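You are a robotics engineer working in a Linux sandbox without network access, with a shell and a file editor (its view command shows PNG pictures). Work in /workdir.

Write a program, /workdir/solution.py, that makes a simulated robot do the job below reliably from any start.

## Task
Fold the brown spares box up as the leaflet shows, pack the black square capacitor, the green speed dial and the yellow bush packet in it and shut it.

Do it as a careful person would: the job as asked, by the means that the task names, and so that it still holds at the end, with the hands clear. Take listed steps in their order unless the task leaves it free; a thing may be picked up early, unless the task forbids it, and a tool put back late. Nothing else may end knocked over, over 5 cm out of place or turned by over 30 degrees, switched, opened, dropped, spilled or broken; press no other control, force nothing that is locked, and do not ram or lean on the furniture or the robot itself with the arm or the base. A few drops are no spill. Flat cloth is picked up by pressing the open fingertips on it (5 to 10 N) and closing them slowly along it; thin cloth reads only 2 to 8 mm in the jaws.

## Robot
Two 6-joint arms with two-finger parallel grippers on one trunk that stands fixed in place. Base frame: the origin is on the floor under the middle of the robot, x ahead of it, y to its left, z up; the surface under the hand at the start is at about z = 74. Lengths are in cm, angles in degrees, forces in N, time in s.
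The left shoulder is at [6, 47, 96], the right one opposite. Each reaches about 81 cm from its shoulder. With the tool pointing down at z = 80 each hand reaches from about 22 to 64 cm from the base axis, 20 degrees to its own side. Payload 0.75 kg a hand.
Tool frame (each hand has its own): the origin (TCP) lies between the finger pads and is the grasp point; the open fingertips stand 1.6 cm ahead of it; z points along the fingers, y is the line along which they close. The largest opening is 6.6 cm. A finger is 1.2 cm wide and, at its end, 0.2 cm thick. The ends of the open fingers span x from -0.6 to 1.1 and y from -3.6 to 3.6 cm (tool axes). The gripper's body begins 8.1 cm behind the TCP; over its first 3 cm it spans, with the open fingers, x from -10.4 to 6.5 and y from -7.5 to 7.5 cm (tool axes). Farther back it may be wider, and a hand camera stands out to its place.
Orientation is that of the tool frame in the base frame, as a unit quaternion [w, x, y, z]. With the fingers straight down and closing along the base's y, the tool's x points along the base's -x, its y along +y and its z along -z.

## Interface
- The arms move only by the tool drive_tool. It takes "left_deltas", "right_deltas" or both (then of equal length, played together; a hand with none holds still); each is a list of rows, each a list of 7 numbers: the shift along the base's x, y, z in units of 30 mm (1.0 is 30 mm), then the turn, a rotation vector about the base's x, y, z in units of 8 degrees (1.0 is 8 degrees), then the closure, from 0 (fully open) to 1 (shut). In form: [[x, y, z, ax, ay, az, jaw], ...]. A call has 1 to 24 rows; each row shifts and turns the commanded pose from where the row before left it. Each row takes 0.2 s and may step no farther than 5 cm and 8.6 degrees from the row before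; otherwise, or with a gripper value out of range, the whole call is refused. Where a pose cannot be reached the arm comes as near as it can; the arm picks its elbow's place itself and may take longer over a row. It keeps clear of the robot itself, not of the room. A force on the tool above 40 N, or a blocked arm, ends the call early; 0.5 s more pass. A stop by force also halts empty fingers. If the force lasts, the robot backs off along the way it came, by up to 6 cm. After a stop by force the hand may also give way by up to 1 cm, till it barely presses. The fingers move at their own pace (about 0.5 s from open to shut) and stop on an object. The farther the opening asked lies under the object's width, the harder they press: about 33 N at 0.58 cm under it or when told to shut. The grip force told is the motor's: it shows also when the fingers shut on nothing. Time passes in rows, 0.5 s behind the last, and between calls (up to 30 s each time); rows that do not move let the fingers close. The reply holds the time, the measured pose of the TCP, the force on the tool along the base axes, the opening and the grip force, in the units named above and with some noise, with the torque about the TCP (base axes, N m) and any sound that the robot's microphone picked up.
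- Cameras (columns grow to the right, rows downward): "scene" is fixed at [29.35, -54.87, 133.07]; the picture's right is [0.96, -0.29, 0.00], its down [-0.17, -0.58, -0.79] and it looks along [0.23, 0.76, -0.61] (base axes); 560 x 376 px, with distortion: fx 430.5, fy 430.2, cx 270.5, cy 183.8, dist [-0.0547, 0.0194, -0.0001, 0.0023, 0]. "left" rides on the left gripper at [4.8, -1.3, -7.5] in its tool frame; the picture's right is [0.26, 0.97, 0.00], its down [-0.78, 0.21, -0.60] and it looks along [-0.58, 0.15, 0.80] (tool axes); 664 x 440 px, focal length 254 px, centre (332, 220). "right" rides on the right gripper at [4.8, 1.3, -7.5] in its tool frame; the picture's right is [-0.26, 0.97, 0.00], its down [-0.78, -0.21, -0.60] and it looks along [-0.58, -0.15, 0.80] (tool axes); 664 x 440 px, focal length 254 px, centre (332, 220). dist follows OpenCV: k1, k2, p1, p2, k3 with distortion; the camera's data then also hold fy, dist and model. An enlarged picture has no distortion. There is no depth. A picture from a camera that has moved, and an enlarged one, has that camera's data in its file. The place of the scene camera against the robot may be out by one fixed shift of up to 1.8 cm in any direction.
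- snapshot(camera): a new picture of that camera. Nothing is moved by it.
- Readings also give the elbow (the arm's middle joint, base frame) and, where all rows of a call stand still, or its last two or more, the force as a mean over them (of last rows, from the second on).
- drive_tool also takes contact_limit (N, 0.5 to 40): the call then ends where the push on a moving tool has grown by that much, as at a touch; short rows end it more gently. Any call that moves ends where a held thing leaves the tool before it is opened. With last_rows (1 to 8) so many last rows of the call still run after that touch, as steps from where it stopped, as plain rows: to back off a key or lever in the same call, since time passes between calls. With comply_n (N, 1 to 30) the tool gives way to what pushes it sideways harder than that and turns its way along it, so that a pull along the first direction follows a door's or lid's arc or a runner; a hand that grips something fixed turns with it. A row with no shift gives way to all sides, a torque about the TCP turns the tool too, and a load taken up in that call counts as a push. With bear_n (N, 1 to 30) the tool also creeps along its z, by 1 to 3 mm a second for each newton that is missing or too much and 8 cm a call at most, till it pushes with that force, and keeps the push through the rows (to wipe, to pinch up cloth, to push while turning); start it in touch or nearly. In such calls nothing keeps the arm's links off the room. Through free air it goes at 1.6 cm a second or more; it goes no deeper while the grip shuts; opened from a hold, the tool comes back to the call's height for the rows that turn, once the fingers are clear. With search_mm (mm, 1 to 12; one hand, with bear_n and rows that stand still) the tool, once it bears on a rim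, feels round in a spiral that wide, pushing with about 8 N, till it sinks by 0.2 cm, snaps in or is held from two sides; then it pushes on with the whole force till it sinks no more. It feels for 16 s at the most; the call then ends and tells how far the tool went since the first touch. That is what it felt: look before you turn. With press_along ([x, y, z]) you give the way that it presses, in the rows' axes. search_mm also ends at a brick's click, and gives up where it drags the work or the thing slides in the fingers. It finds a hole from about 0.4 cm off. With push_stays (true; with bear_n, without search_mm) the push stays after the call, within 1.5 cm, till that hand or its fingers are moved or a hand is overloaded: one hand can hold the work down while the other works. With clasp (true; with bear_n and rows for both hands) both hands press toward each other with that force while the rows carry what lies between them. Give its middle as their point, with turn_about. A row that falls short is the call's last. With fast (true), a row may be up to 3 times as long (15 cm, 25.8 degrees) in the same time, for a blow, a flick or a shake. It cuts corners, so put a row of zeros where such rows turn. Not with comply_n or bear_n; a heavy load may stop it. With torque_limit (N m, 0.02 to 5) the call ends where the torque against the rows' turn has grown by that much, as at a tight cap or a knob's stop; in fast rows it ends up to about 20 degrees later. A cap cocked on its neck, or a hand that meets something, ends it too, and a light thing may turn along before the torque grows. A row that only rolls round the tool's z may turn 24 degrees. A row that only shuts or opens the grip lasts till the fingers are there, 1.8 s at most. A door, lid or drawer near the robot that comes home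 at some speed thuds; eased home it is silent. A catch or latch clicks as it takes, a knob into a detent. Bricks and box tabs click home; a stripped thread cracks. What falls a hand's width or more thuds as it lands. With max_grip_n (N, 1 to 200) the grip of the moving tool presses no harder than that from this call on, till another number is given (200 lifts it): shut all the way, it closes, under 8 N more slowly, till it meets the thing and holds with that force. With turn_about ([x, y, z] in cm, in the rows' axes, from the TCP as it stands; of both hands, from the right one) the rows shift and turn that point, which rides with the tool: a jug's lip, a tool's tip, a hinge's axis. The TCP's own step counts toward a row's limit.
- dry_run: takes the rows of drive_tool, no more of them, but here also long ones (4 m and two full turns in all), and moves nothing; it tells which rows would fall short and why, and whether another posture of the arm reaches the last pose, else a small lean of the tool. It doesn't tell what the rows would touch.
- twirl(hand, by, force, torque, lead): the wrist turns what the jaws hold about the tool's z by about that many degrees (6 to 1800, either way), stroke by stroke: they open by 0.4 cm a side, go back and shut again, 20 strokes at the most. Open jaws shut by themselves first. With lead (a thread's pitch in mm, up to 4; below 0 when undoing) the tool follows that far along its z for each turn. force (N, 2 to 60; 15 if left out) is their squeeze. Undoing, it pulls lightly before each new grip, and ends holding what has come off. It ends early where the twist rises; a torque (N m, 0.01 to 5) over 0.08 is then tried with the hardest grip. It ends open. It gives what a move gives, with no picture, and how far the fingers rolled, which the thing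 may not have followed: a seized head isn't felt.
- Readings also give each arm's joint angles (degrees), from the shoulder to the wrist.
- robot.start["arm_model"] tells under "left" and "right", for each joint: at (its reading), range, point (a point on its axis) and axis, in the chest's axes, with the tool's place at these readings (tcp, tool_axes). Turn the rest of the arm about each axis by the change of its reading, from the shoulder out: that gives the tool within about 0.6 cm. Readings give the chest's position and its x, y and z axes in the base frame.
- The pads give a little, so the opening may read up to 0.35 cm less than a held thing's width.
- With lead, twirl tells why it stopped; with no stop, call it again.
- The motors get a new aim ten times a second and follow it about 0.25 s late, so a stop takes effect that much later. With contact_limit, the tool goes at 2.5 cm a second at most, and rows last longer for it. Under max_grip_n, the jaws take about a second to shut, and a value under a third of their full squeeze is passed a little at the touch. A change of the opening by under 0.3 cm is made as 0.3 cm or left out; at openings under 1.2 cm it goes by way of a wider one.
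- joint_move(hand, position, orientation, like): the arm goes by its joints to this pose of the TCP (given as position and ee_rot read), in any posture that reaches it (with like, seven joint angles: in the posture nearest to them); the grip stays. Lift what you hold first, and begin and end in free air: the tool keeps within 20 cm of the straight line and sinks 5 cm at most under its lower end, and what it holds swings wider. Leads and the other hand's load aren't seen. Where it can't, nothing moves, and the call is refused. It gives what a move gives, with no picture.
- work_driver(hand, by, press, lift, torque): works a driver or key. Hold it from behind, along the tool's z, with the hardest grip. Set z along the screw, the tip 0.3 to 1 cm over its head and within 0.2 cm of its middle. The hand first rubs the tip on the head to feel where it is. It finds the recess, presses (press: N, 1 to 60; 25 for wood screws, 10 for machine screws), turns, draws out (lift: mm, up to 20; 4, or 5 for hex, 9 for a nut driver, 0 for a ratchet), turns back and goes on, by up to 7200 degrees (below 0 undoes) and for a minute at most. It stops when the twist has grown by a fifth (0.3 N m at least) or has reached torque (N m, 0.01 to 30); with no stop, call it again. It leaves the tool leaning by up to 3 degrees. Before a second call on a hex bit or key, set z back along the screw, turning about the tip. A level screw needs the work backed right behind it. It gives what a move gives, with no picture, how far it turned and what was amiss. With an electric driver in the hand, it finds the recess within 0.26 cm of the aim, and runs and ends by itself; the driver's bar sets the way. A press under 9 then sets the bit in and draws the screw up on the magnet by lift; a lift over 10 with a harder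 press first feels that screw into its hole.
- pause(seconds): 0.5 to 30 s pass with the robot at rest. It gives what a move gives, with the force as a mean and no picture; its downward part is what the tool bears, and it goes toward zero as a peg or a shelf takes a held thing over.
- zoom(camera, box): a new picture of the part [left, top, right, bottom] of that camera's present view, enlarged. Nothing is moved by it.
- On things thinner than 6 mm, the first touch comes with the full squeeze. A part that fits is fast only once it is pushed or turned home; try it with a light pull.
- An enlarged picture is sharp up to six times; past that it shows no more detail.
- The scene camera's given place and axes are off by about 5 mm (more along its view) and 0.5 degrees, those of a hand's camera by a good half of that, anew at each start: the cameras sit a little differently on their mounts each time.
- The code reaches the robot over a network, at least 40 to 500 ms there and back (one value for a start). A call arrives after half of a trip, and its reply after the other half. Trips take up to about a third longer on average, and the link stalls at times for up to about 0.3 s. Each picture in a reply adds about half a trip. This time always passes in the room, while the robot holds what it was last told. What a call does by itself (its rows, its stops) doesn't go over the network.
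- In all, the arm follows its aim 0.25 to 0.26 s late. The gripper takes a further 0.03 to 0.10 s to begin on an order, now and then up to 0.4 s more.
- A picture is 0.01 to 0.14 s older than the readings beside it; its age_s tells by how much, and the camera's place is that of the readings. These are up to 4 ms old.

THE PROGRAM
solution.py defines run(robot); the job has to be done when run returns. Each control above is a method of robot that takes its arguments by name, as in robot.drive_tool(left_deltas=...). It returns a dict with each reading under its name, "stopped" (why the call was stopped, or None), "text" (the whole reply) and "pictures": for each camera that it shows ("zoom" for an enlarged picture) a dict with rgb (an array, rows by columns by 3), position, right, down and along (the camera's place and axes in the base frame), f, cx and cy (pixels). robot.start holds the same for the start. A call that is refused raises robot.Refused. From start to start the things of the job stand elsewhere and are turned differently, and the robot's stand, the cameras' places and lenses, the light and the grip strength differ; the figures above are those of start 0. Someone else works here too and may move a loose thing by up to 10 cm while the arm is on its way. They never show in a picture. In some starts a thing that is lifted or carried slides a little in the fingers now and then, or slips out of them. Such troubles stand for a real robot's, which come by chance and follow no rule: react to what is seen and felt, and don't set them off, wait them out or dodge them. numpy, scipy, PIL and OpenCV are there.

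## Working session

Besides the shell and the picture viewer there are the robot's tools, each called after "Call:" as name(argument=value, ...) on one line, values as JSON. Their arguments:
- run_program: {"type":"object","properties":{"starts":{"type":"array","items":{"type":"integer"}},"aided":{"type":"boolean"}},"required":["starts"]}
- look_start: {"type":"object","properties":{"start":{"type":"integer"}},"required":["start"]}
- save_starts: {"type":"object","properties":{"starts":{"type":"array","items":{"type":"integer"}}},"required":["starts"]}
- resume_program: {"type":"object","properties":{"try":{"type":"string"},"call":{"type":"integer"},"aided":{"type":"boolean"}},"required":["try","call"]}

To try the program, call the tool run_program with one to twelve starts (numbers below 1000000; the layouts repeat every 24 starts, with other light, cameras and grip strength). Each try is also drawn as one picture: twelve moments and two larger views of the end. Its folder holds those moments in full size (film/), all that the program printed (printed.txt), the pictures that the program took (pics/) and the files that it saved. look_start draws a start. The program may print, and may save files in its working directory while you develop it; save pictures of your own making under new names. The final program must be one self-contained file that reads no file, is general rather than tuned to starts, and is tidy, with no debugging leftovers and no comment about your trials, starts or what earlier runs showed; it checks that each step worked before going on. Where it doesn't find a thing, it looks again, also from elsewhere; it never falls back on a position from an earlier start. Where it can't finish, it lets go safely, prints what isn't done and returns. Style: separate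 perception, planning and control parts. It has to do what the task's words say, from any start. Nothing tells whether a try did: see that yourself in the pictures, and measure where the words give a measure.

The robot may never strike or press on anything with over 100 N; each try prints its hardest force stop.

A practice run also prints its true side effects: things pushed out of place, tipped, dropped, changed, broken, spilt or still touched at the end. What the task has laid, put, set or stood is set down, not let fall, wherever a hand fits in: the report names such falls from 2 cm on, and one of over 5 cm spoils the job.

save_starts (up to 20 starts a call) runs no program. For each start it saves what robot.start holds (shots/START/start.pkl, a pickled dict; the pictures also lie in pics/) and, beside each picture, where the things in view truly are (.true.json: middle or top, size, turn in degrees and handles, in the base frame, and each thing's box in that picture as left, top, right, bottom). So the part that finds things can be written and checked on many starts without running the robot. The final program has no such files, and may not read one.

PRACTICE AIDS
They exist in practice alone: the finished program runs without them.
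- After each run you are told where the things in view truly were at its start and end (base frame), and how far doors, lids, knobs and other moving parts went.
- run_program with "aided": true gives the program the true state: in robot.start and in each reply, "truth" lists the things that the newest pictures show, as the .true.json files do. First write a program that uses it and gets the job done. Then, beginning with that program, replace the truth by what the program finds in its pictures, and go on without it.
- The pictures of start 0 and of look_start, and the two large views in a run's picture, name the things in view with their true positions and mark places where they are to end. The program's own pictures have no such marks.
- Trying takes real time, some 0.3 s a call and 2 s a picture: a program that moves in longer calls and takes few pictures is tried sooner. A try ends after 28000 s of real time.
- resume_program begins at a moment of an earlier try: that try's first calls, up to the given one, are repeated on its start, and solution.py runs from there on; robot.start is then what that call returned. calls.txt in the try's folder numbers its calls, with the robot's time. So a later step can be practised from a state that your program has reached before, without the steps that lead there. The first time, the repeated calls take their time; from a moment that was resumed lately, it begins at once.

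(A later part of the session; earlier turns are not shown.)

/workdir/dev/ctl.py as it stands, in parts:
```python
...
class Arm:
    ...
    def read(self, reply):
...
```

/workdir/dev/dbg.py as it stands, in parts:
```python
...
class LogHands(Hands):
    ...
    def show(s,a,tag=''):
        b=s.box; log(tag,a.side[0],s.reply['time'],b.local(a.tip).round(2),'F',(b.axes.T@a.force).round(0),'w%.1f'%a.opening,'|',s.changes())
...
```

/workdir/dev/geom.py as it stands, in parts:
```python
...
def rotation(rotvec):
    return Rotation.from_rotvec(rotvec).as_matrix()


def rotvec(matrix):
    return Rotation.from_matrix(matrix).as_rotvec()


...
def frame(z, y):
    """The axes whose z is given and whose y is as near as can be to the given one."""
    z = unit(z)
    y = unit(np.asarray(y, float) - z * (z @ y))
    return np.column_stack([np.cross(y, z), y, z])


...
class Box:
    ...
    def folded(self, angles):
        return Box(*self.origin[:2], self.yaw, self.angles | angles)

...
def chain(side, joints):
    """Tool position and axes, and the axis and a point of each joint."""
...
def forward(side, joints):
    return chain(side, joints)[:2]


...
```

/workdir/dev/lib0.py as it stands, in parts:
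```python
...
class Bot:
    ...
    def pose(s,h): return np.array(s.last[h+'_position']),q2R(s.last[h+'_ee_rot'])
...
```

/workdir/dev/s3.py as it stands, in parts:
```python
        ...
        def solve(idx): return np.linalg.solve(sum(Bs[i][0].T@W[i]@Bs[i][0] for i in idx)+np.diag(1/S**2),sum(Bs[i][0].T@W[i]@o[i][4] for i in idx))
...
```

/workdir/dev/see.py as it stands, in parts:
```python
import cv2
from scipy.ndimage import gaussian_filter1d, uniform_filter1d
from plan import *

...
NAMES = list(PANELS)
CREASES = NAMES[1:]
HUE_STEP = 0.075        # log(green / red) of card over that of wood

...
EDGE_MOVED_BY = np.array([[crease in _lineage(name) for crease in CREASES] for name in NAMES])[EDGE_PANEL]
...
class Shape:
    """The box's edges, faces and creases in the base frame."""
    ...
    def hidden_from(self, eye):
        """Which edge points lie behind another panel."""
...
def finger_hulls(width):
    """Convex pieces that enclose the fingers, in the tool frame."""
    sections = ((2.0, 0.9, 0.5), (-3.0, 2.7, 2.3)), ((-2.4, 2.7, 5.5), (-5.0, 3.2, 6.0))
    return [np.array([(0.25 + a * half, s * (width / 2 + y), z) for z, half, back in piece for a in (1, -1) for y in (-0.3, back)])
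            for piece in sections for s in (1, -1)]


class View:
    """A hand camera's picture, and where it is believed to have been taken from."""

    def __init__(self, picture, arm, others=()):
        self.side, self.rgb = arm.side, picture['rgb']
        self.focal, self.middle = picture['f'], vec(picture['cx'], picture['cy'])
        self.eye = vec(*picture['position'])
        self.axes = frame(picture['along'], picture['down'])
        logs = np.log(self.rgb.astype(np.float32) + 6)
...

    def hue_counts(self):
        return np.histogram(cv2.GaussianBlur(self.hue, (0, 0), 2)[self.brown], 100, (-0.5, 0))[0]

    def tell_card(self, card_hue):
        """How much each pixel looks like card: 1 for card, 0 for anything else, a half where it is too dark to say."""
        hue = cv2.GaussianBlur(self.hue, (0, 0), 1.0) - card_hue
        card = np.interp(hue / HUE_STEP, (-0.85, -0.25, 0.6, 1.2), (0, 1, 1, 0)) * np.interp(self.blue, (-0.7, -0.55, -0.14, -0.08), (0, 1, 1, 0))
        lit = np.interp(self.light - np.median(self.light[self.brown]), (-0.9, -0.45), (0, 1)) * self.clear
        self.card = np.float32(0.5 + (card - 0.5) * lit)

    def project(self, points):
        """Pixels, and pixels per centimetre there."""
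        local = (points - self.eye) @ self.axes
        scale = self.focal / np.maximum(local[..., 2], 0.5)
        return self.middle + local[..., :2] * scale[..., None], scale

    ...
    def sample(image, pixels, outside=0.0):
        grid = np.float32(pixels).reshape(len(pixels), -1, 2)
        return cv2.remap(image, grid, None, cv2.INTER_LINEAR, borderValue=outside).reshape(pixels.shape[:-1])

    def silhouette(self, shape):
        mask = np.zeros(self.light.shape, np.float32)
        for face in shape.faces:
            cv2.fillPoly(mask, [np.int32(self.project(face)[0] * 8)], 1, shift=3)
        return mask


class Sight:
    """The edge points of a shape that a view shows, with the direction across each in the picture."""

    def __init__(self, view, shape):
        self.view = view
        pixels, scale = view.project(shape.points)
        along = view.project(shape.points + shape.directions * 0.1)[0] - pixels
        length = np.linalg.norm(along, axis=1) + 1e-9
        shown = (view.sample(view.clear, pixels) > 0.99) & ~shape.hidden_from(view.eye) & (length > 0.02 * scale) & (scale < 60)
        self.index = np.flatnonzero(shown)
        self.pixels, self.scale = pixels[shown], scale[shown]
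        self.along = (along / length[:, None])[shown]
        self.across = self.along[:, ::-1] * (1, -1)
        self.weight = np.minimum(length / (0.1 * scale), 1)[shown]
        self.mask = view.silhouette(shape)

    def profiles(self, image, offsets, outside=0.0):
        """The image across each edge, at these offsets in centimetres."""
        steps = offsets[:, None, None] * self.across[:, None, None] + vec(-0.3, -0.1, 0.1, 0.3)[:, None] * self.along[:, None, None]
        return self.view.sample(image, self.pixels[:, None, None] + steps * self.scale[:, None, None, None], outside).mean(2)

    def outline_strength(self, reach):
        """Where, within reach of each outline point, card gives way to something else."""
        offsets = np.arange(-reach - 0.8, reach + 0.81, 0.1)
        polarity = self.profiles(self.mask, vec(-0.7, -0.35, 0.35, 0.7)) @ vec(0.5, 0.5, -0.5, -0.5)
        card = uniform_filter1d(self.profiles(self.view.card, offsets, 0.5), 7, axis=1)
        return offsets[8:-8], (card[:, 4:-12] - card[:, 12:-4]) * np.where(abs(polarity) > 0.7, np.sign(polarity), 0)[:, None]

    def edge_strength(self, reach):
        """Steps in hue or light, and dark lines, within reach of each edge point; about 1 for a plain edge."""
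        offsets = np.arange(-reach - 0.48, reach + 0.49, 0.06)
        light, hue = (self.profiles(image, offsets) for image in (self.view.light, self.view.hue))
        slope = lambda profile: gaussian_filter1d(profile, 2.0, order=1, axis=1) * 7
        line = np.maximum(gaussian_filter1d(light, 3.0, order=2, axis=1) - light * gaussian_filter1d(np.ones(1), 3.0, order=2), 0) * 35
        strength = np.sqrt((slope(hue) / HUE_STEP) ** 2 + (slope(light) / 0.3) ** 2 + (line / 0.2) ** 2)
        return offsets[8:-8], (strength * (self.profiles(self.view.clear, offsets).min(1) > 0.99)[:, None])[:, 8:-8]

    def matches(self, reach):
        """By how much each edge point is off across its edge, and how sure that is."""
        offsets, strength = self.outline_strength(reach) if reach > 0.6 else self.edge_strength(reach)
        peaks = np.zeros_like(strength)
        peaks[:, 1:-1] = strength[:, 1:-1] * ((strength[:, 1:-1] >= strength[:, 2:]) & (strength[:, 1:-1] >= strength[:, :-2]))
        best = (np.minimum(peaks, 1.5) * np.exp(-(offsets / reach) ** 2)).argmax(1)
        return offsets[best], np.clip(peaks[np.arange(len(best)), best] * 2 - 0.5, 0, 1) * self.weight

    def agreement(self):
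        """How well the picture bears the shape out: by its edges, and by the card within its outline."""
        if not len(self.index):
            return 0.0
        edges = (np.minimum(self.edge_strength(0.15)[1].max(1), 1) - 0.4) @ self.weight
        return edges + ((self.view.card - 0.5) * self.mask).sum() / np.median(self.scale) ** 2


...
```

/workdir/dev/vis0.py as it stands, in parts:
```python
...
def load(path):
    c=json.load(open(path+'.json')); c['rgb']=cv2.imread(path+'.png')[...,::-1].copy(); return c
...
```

View /workdir/dev/m.png

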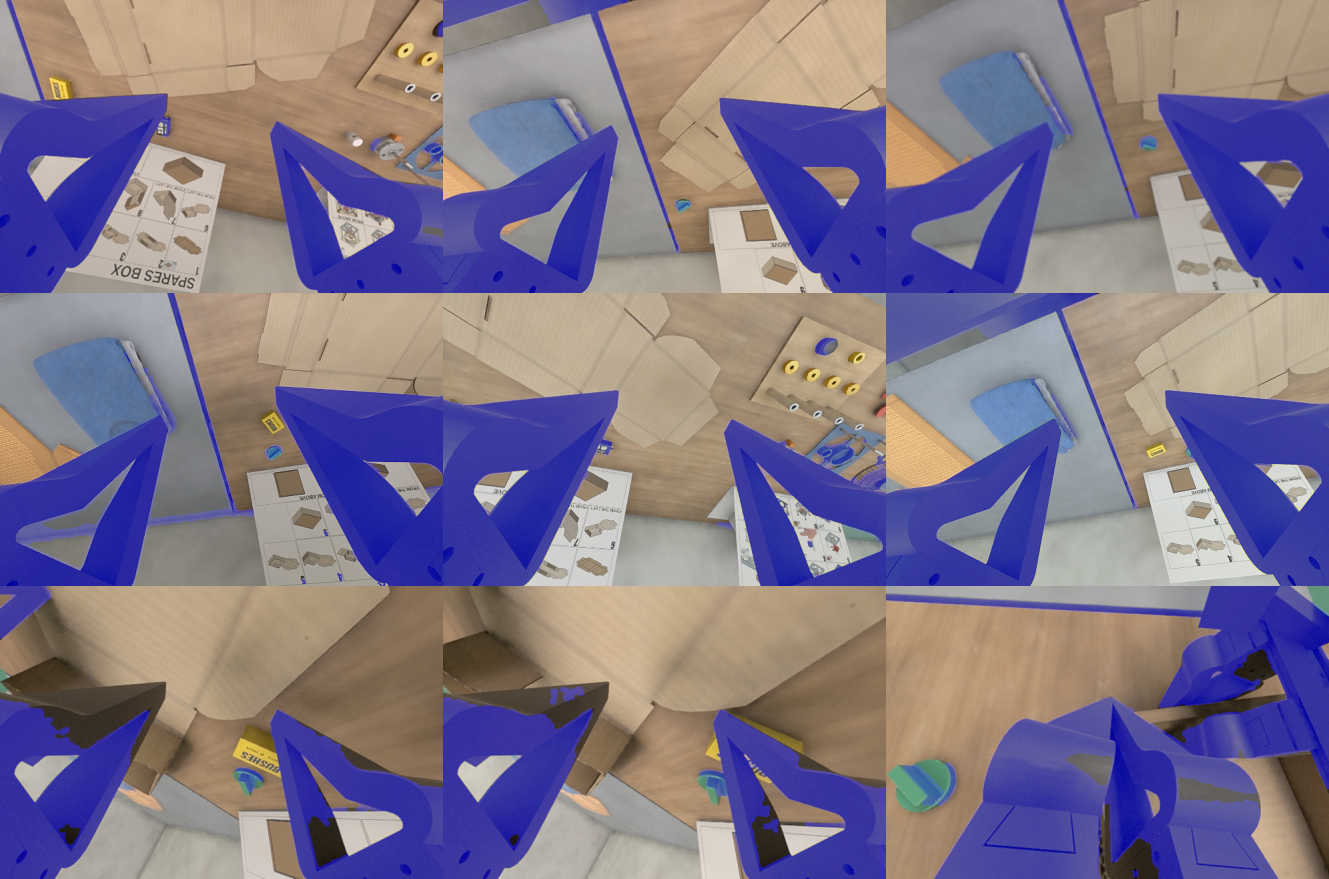

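```bash
cd /workdir/dev; python - <<'E'
s=open('see.py').read()
s=s.replace("CREASES = NAMES[1:]\n","")
a=s.index('class View:'); b=s.index('    def hue_counts(self):')
s=s[:a]+'''def disc(size):
    return cv2.getStructuringElement(cv2.MORPH_ELLIPSE, (size, size))


class View:
    """A hand camera's picture, and where it is believed to have been taken from."""

    def __init__(self, picture, arm, mount):
        self.side, self.joints, self.rgb = arm.side, arm.joints, picture['rgb']
        self.focal, self.middle = picture['f'], vec(picture['cx'], picture['cy'])
        (read_at, read_axes), (position, axes) = forward(arm.side, arm.joints - arm.error), forward(arm.side, arm.joints)
        spin = axes @ read_axes.T
        self.eye = position + spin @ (picture['position'] - read_at) + axes @ mount[:3]
        self.axes = rotation(axes @ mount[3:]) @ spin @ frame(picture['along'], picture['down'])
        logs = np.log(self.rgb.astype(np.float32) + 6)
        self.light, self.hue = logs.mean(2), logs[..., 1] - logs[..., 0]
        smooth = cv2.GaussianBlur(logs, (0, 0), 1.2)
        self.green, self.blue = smooth[..., 1] - smooth[..., 0], smooth[..., 2] - smooth[..., 1]
        self.brown = (self.blue < -0.14) & (self.light > 4.2)
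        self.shade = smooth.mean(2) - (np.median(self.light[self.brown]) if self.brown.any() else 4.8)
        fingers = np.zeros(self.light.shape, np.uint8)
        for hull in finger_hulls(arm.opening):
            cv2.fillConvexPoly(fingers, cv2.convexHull(np.int32(self.project(hull @ axes.T + position)[0])), 1)
        grey = (self.green + self.blue > -0.38) & (self.green < 0.25)
        self.black = cv2.morphologyEx(np.uint8((self.shade < -0.55) & (grey | (fingers > 0))), cv2.MORPH_OPEN, disc(3))
        self.clear = np.float32(1 - cv2.dilate(cv2.morphologyEx(self.black, cv2.MORPH_CLOSE, disc(11)), disc(5)))
        self.clear[[0, -1]] = self.clear[:, [0, -1]] = 0

    def moved(self, change):
        """The same picture, taken to be from a place shifted and turned by this much."""
        other = copy(self)
        other.eye, other.axes = self.eye + change[:3], rotation(change[3:]) @ self.axes
        return other

'''+s[b:]
s=s.replace("np.interp(self.light - np.median(self.light[self.brown]), (-0.9, -0.45), (0, 1))","np.interp(self.shade, (-0.9, -0.45), (0, 1))")
s=s.replace("import cv2\n","import cv2\nfrom copy import copy\n")
a=s.index('class Sight:')
s=s[:a]+'''class Sight:
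    """The edge points of a shape that a view shows, with the direction across each in the picture."""

    def __init__(self, view, shape, chosen=True):
        self.view, self.shape = view, shape
        pixels, scale = view.project(shape.points)
        along = view.project(shape.points + shape.directions * 0.1)[0] - pixels
        length = np.linalg.norm(along, axis=1) + 1e-9
        shown = (view.sample(view.clear, pixels) > 0.99) & ~shape.hidden_from(view.eye) & (length > 0.02 * scale) & (scale < 60)
        shown &= chosen
        self.index = np.flatnonzero(shown)
        self.pixels, self.scale = pixels[shown], scale[shown]
        self.along = (along / length[:, None])[shown]
        self.across = self.along[:, ::-1] * (1, -1)
        self.weight = np.minimum(length / (0.1 * scale), 1)[shown]
        self.mask = view.silhouette(shape)

    def profiles(self, image, offsets, outside=0.0):
        """The image across each edge, at these offsets in centimetres."""
        steps = offsets[:, None, None] * self.across[:, None, None] + vec(-0.3, -0.1, 0.1, 0.3)[:, None] * self.along[:, None, None]
        return self.view.sample(image, self.pixels[:, None, None] + steps * self.scale[:, None, None, None], outside).mean(2)

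    def polarity(self):
        """1 or -1 for points of the outline, by the side on which the box is; 0 for inner edges."""
        step = self.profiles(self.mask, vec(-0.7, -0.35, 0.35, 0.7)) @ vec(0.5, 0.5, -0.5, -0.5)
        return np.where(abs(step) > 0.7, np.sign(step), 0)

    def outline_strength(self, reach):
        """Where, within reach of each outline point, card gives way to something else."""
        offsets = np.arange(-reach - 0.8, reach + 0.81, 0.1)
        card = uniform_filter1d(self.profiles(self.view.card, offsets, 0.5), 7, axis=1)
        return offsets[8:-8], (card[:, 4:-12] - card[:, 12:-4]) * self.polarity()[:, None]

    def edge_strength(self, reach):
        """Steps in hue or light, and dark lines, within reach of each edge point; about 1 for a plain edge."""
        offsets = np.arange(-reach - 0.48, reach + 0.49, 0.06)
        light, hue = (self.profiles(image, offsets) for image in (self.view.light, self.view.hue))
        slope = lambda profile: gaussian_filter1d(profile, 2.0, order=1, axis=1) * 7
        line = np.maximum(gaussian_filter1d(light - light.mean(), 3.0, order=2, axis=1), 0) * 35
        strength = np.sqrt((slope(hue) / HUE_STEP) ** 2 + (slope(light) / 0.3) ** 2 + (line / 0.2) ** 2)
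        return offsets[8:-8], (strength * (self.profiles(self.view.clear, offsets).min(1) > 0.99)[:, None])[:, 8:-8]

    def matches(self, reach):
        """By how much each edge point is off across its edge, and how sure that is."""
        offsets, strength = self.outline_strength(reach) if reach > 0.6 else self.edge_strength(reach)
        peaks = np.zeros_like(strength)
        peaks[:, 1:-1] = strength[:, 1:-1] * ((strength[:, 1:-1] >= strength[:, 2:]) & (strength[:, 1:-1] >= strength[:, :-2]))
        best = (np.minimum(peaks, 1.5) * np.exp(-(offsets / reach) ** 2)).argmax(1)
        return offsets[best], np.clip(peaks[np.arange(len(best)), best] * 2 - 0.5, 0, 1) * self.weight

    def slopes(self, origin):
        """How each edge point moves across its edge with the box's x, y, yaw and creases, and with the camera's pose."""
        shape, view = self.shape, self.view
        points = shape.points[self.index]
        local = (points - view.eye) @ view.axes
        normal = np.c_[self.across, -(self.across * local[:, :2]).sum(1) / local[:, 2]] @ view.axes.T
        swings = np.einsum('ijk,ik->ij', np.cross(shape.hinges, points[:, None] - shape.pivots), normal) * EDGE_MOVED_BY[self.index]
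        by_box = np.c_[normal[:, :2], np.radians(np.cross(points - origin, normal)[:, 2]), np.radians(swings)]
        return by_box, -np.c_[normal, np.cross(points - view.eye, normal)]

    def agreement(self):
        """How well the picture bears the shape out: by its edges, and by the card within its outline."""
        edges = (np.minimum(self.edge_strength(0.15)[1].max(1), 1) - 0.45) @ self.weight if len(self.index) else 0.0
        scale = self.view.project(self.shape.shifts[0])[1]
        return edges + 0.5 * ((self.view.card - 0.5) * self.mask).sum() / max(scale, 6) ** 2

    def outline_found(self):
        """How many points of the outline the picture shows where they should be, and how many it could show."""
        if not len(self.index):
            return vec(0, 0)
        weight = self.weight * abs(self.polarity())
        return vec((self.outline_strength(0.25)[1].max(1) > 0.3) @ weight, weight.sum())


def search(views, box, reach, spread):
    """The box, moved within reach (cm) and spread (degrees) to where its outline covers most card."""
    cell, half = 0.4, int((38 + reach) / 0.4)
    grid = (np.indices((2 * half + 1,) * 2).transpose(2, 1, 0) - half) * cell + box.origin[:2]
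    cards = []
    for view in views:
        pixels, scale = view.project(np.dstack([grid, np.full(grid.shape[:2], TABLE_Z)]))
        cards.append(np.float32((view.sample(view.card, pixels, 0.5) - 0.5) * np.minimum(scale / 5, 1)))
    best = (-np.inf,)
    for yaw in box.yaw + np.arange(-spread, spread + 1, 2.5):
        faces, scores = Shape(Box(*box.origin[:2], yaw, box.angles)).faces, 0
        for view, card in zip(views, cards):
            mask = np.zeros((191, 191), np.float32)
            for face in faces:
                shadow = view.eye + (face - view.eye) * (view.eye[2] - TABLE_Z) / np.maximum(view.eye[2] - face[:, 2:], 2)
                cv2.fillPoly(mask, [np.int32(((shadow - box.origin)[:, :2] / cell + 95) * 8)], 1, shift=3)
            scores = scores + cv2.matchTemplate(card, mask - cv2.GaussianBlur(mask, (0, 0), 7) * 0.85, cv2.TM_CCORR)
        _, score, _, place = cv2.minMaxLoc(scores)
        best = max(best, (score, *(box.origin[:2] + (vec(*place) - (half - 95)) * cell), yaw))
    return Box(*best[1:], box.angles)


COARSE, FINE = (2, 1.5, 1, 0.8), (0.5, 0.5, 0.3, 0.3)
VIEW_DOUBT = vec(0.25, 0.25, 0.25, 0.007, 0.007, 0.007)


class Fit:
    """The box and the cameras' poses, adjusted within their doubts till the edges match the pictures."""

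    def __init__(self, views, box, doubts, reaches, view_doubt=VIEW_DOUBT):
        start, count = np.r_[box.origin[:2], box.yaw, [box.angles[name] for name in CREASES]], 3 + len(CREASES)
        prior = 1 / np.r_[doubts, np.tile(view_doubt, len(views))] ** 2
        change = np.zeros(len(prior))
        self.box, self.views, self.information = box, views, np.zeros((len(prior),) * 2)
        for reach in reaches:
            shape, blocks = Shape(self.box), []
            for k, view in enumerate(self.views):
                sight = Sight(view, shape)
                if len(sight.index):
                    slopes = np.zeros((len(sight.index), len(prior)))
                    slopes[:, :count], slopes[:, count + 6 * k:count + 6 * k + 6] = sight.slopes(self.box.origin)
                    blocks.append((slopes, *sight.matches(reach)))
            if not blocks:
                break
            slopes, offsets, sure = map(np.concatenate, zip(*blocks))
            step = np.zeros(len(prior))
            for _ in range(4):
                weights = sure / (1 + ((offsets - slopes @ step) / (0.35 * reach)) ** 2) ** 2 / 0.3 ** 2
                self.information = slopes.T @ (slopes * weights[:, None])
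                step = np.linalg.solve(self.information + np.diag(prior), slopes.T @ (weights * offsets) - prior * change)
            change += step
            values = start + change[:count]
            self.box = Box(*values[:3], dict(zip(CREASES, values[3:])))
            self.views = [view.moved(own) for view, own in zip(views, change[count:].reshape(-1, 6))]
        found, self.shown = sum(Sight(view, Shape(self.box)).outline_found() for view in self.views)
        self.quality = found / (self.shown + 5)


def scan(views, box, name, angles):
    """The box with this crease at that one of the angles which the pictures bear out best."""
    chosen = EDGE_MOVED_BY[:, CREASES.index(name)]
    shapes = [Shape(box.folded({name: angle})) for angle in angles]
    scores = [sum(Sight(view, shape, chosen).agreement() for view in views) for shape in shapes]
    return box.folded({name: angles[np.argmax(scores)]})


def doubts_of(box, shift, spin, bend):
    """Doubts of the box's x, y, yaw and creases; a crease that has never been bent is flat."""
    return np.r_[shift, shift, spin, [bend if abs(box.angles[name]) > 3 else min(bend, 0.7) for name in CREASES]]


class Eyes:
    """Keeps track of the box through the hand cameras."""

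    def __init__(self, robot, arms):
        self.robot, self.arms = robot, arms
        self.mounts = {side: np.zeros(6) for side in arms}
        self.hues = {side: np.zeros(100) for side in arms}

    def take(self, side):
        """A new view. The card's hue is found from the pair of peaks that wood and card make among all hues seen."""
        view = View(self.robot.snapshot(camera=side)['pictures'][side], self.arms[side], self.mounts[side])
        self.hues[side] += view.hue_counts()
        counts = gaussian_filter1d(self.hues[side], 2)
        view.tell_card(-0.5 + 0.005 * ((counts[15:] * counts[:-15]).argmax() + 15.5))
        return view

    @staticmethod
    def resect(view, box, reach, spread):
        """Where the camera was, if the box lies as believed."""
        seen = search([view], box, reach, spread)
        spin = box.axes @ seen.axes.T
        moved = view.moved(np.r_[box.at(*seen.local(view.eye)) - view.eye, rotvec(spin)])
        return Fit([moved], box, doubts_of(box, 0.01, 0.01, 0.01), COARSE + COARSE[2:] + FINE, vec(2, 2, 2, 0.1, 0.1, 0.1))

    def discover(self, views, guess):
        """The flat blank, roughly, from cameras that are not calibrated yet; None if no view shows it."""
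        boxes = [search([view], guess, 22, 60) for view in views]
        found = [box for view, box in zip(views, boxes) if self.resect(view, box, 2, 2.5).quality > 0.6]
        return Box(*np.mean([(*box.origin[:2], box.yaw) for box in found], 0)) if found else None

    def calibrate(self, views, box):
        """Finds each arm's joint errors and camera mount from views of the flat blank; None if too few show it."""
        spread = np.r_[np.radians([0.7, 0.7, 0.7, 2, 2, 2]), [0.3] * 3, np.radians([0.4] * 3)]
        prior, noise = np.diag(1 / np.r_[spread, spread, 3, 3, 0.2] ** 2), np.diag(vec(0.15, 0.15, 0.15, 0.004, 0.004, 0.004) ** 2)
        cases = []
        for view in views:
            fit = self.resect(view, box, 7, 10)
            if fit.quality > 0.6 and fit.shown > 25:
                _, tool, axes, pivots = chain(view.side, view.joints)
                slopes, first = np.zeros((6, 27)), 12 * list(self.arms).index(view.side)
                slopes[:, first:first + 6] = np.vstack([np.cross(axes, view.eye - pivots).T, axes.T])
                slopes[:, first + 6:first + 12] = np.kron(np.eye(2), tool)
                slopes[:2, 24:26], slopes[:, 26] = -np.eye(2), -np.r_[np.cross(UP, view.eye - box.origin), UP]
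                error = np.r_[fit.views[0].eye - view.eye, rotvec(fit.views[0].axes @ view.axes.T)]
                weight = np.linalg.inv(np.linalg.inv(fit.information[-6:, -6:] + 1e-3 * np.eye(6)) + noise)
                cases.append((slopes, weight, error, view.side))
        if min(sum(case[3] == side for case in cases) for side in self.arms) < 3:
            return None
        trust = np.ones(len(cases))
        for _ in range(6):
            x = np.linalg.solve(prior + sum(t * J.T @ W @ J for t, (J, W, _, _) in zip(trust, cases)),
                                sum(t * J.T @ W @ e for t, (J, W, e, _) in zip(trust, cases)))
            trust = [1 / (1 + (e - J @ x) @ W @ (e - J @ x) / 15) for J, W, e, _ in cases]
        for side, own in zip(self.arms, x[:24].reshape(2, 12)):
            self.arms[side].correct(np.degrees(own[:6]))
            self.mounts[side] = self.mounts[side] + own[6:]
        self.trust = trust
        return Box(*(box.origin[:2] + x[24:26]), box.yaw + np.degrees(x[26]))

    def track(self, views, box, unsure, reach=4):
        """The box as it is now; unsure gives the range of angles of each crease that may have moved."""
        fit = None
        for reach, spread in ((reach, 10), (15, 40)):
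            trial = search(views, box, reach, spread)
            doubts = doubts_of(trial, 2, 5, 4)
            trial = Fit(views, trial, doubts, COARSE[1:] + FINE[:2])
            found, seen = trial.box.folded(box.angles), trial.views
            for name, (low, high) in unsure.items():
                found = scan(seen, found, name, np.arange(low, high + 1, 4.0))
            trial = Fit(views, found, doubts_of(found, 1, 2, 4), FINE)
            if fit is None or trial.quality > fit.quality:
                fit = trial
            if fit.quality > 0.6:
                break
        return fit
'''
open('see.py','w').write(s)
E
cat > s2.py <<'E'
import pickle,time,sys
from see import *
np.set_printoptions(precision=2,suppress=True,linewidth=200)
class A:
    def correct(s,c): s.error=s.error+c
def draw(v,box,S=1):
    im=(255*(v.rgb/255)**0.8*(0.5+0.5*v.clear[...,None])).astype(np.uint8); im=cv2.resize(im,None,fx=S,fy=S,interpolation=cv2.INTER_CUBIC); s=Sight(v,Shape(box))
    if len(s.index):
        o,w=s.matches(0.3)
        for p,k in zip(s.pixels,w/s.weight): cv2.circle(im,tuple(np.int32((p+0.5)*S)),1,(0,255,0) if k>0.5 else (255,0,0),-1)
    return im
def save(ims,cols):
    ims=ims+[ims[0]*0]*(-len(ims)%cols); cv2.imwrite('/workdir/dev/m.png',np.vstack([np.hstack(ims[i:i+cols]) for i in range(0,len(ims),cols)])[...,::-1])
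if __name__=='__main__':
  for run in ('071_start13','071_start15'):
    D,b=pickle.load(open(f'/workdir/runs/{run}/D.pkl','rb'))
    for sel in (slice(0,None,4),slice(1,None,4),slice(2,None,4)):
        class Rb:
            def snapshot(s,camera): return {'pictures':{camera:s.d['pic']}}
        arms={s:A() for s in ('left','right')}; rb=Rb(); E=Eyes(rb,arms); V=[]
        for s,a in arms.items(): a.side,a.error,a.opening=s,np.zeros(6),6.6
        for d in D[sel]:
            rb.d=d; arms[d['side']].joints=d['q']; V.append(E.take(d['side']))
        t=time.time(); box=E.discover([V[1],V[-1]],Box(38,10,0)); t1=time.time()
        new=E.calibrate(V,box); print(np.array(b),np.r_[box.origin[:2],box.yaw],np.r_[new.origin[:2],new.yaw],'t %.1f %.1f'%(t1-t,time.time()-t1),np.array(E.trust))
        for s in arms: print('   ',arms[s].error,E.mounts[s][:3],np.degrees(E.mounts[s][3:]))
E
python s2.py
```

```text
[38.4 10.4 -6. ] [37.6 10.6 -2.5] [38.18 10.74 -6.02] t 0.7 1.1 [0.92 0.87 0.89 0.81 0.83 0.84 0.93 0.94 0.95 0.95 0.97]
    [ 0.31 -0.18  0.57 -1.96  0.23 -1.78] [ 0.17 -0.07 -0.15] [0.06 0.11 0.08]
    [-0.04  0.5   0.27 -0.12 -0.62  1.43] [-0.34  0.07  0.25] [-0.15  0.23  0.03]
[38.4 10.4 -6. ] [38.8  9.  -5. ] [38.12 10.5  -5.99] t 0.6 1.2 [0.93 0.95 0.93 0.96 0.9  0.93 0.97 0.99 0.99 0.98 0.98]
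    [ 0.67  0.02  0.47 -2.12  0.12 -1.35] [ 0.07 -0.01 -0.22] [0.05 0.11 0.05]
    [-0.13  0.51  0.21 -0.09 -0.43  1.26] [-0.27  0.09  0.14] [-0.26  0.09  0.03]
[38.4 10.4 -6. ] [37.8  11.   -3.75] [38.03 10.35 -6.14] t 0.6 1.1 [0.97 0.96 0.98 0.92 0.82 0.85 0.93 0.74 0.94 0.98 0.85]
    [ 0.8   0.04  0.37 -2.06  0.19 -1.4 ] [ 0.1  -0.01 -0.1 ] [0.09 0.2  0.05]
    [-0.14  0.28  0.44 -0.12 -0.37  1.35] [-0.09  0.2   0.21] [-0.21 -0.04  0.02]
[36.2 13.9 -3. ] [36.4 12.8 -7.5] [36.29 14.16 -3.72] t 0.5 0.9 [0.96 0.94 0.9  0.89 0.88 0.94 0.95 0.99 0.96 0.99 0.94]
    [-0.35  0.05 -0.1   0.48  0.06  1.5 ] [-0.2   0.15 -0.06] [-0.08  0.32 -0.07]
    [ 0.55 -0.16 -0.01 -0.26 -1.46 -2.53] [ 0.21  0.19 -0.09] [-0.2   0.34 -0.12]
[36.2 13.9 -3. ] [35.6  13.2  -6.25] [36.07 14.09 -3.8 ] t 0.5 1.0 [0.96 0.98 0.92 0.92 0.91 0.89 0.97 0.88 0.98 0.96 0.96]
    [-0.06  0.02 -0.09  0.32  0.34  1.59] [-0.16  0.22 -0.03] [ 0.02  0.32 -0.09]
    [ 0.71 -0.34  0.35 -0.31 -1.54 -2.2 ] [ 0.25  0.1  -0.05] [-0.09  0.17 -0.09]
[36.2 13.9 -3. ] [36.4  13.   -6.25] [36.24 13.99 -3.88] t 0.5 1.1 [0.98 0.97 0.93 0.94 0.85 0.77 0.95 0.91 0.97 0.89 0.97]
    [ 0.04  0.12 -0.33  0.26  0.18  1.8 ] [-0.2   0.2   0.06] [ 0.03  0.45 -0.09]
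    [ 0.51  0.02  0.01 -0.26 -1.52 -2.37] [ 0.33  0.16 -0.29] [-0.12  0.17 -0.11]
```

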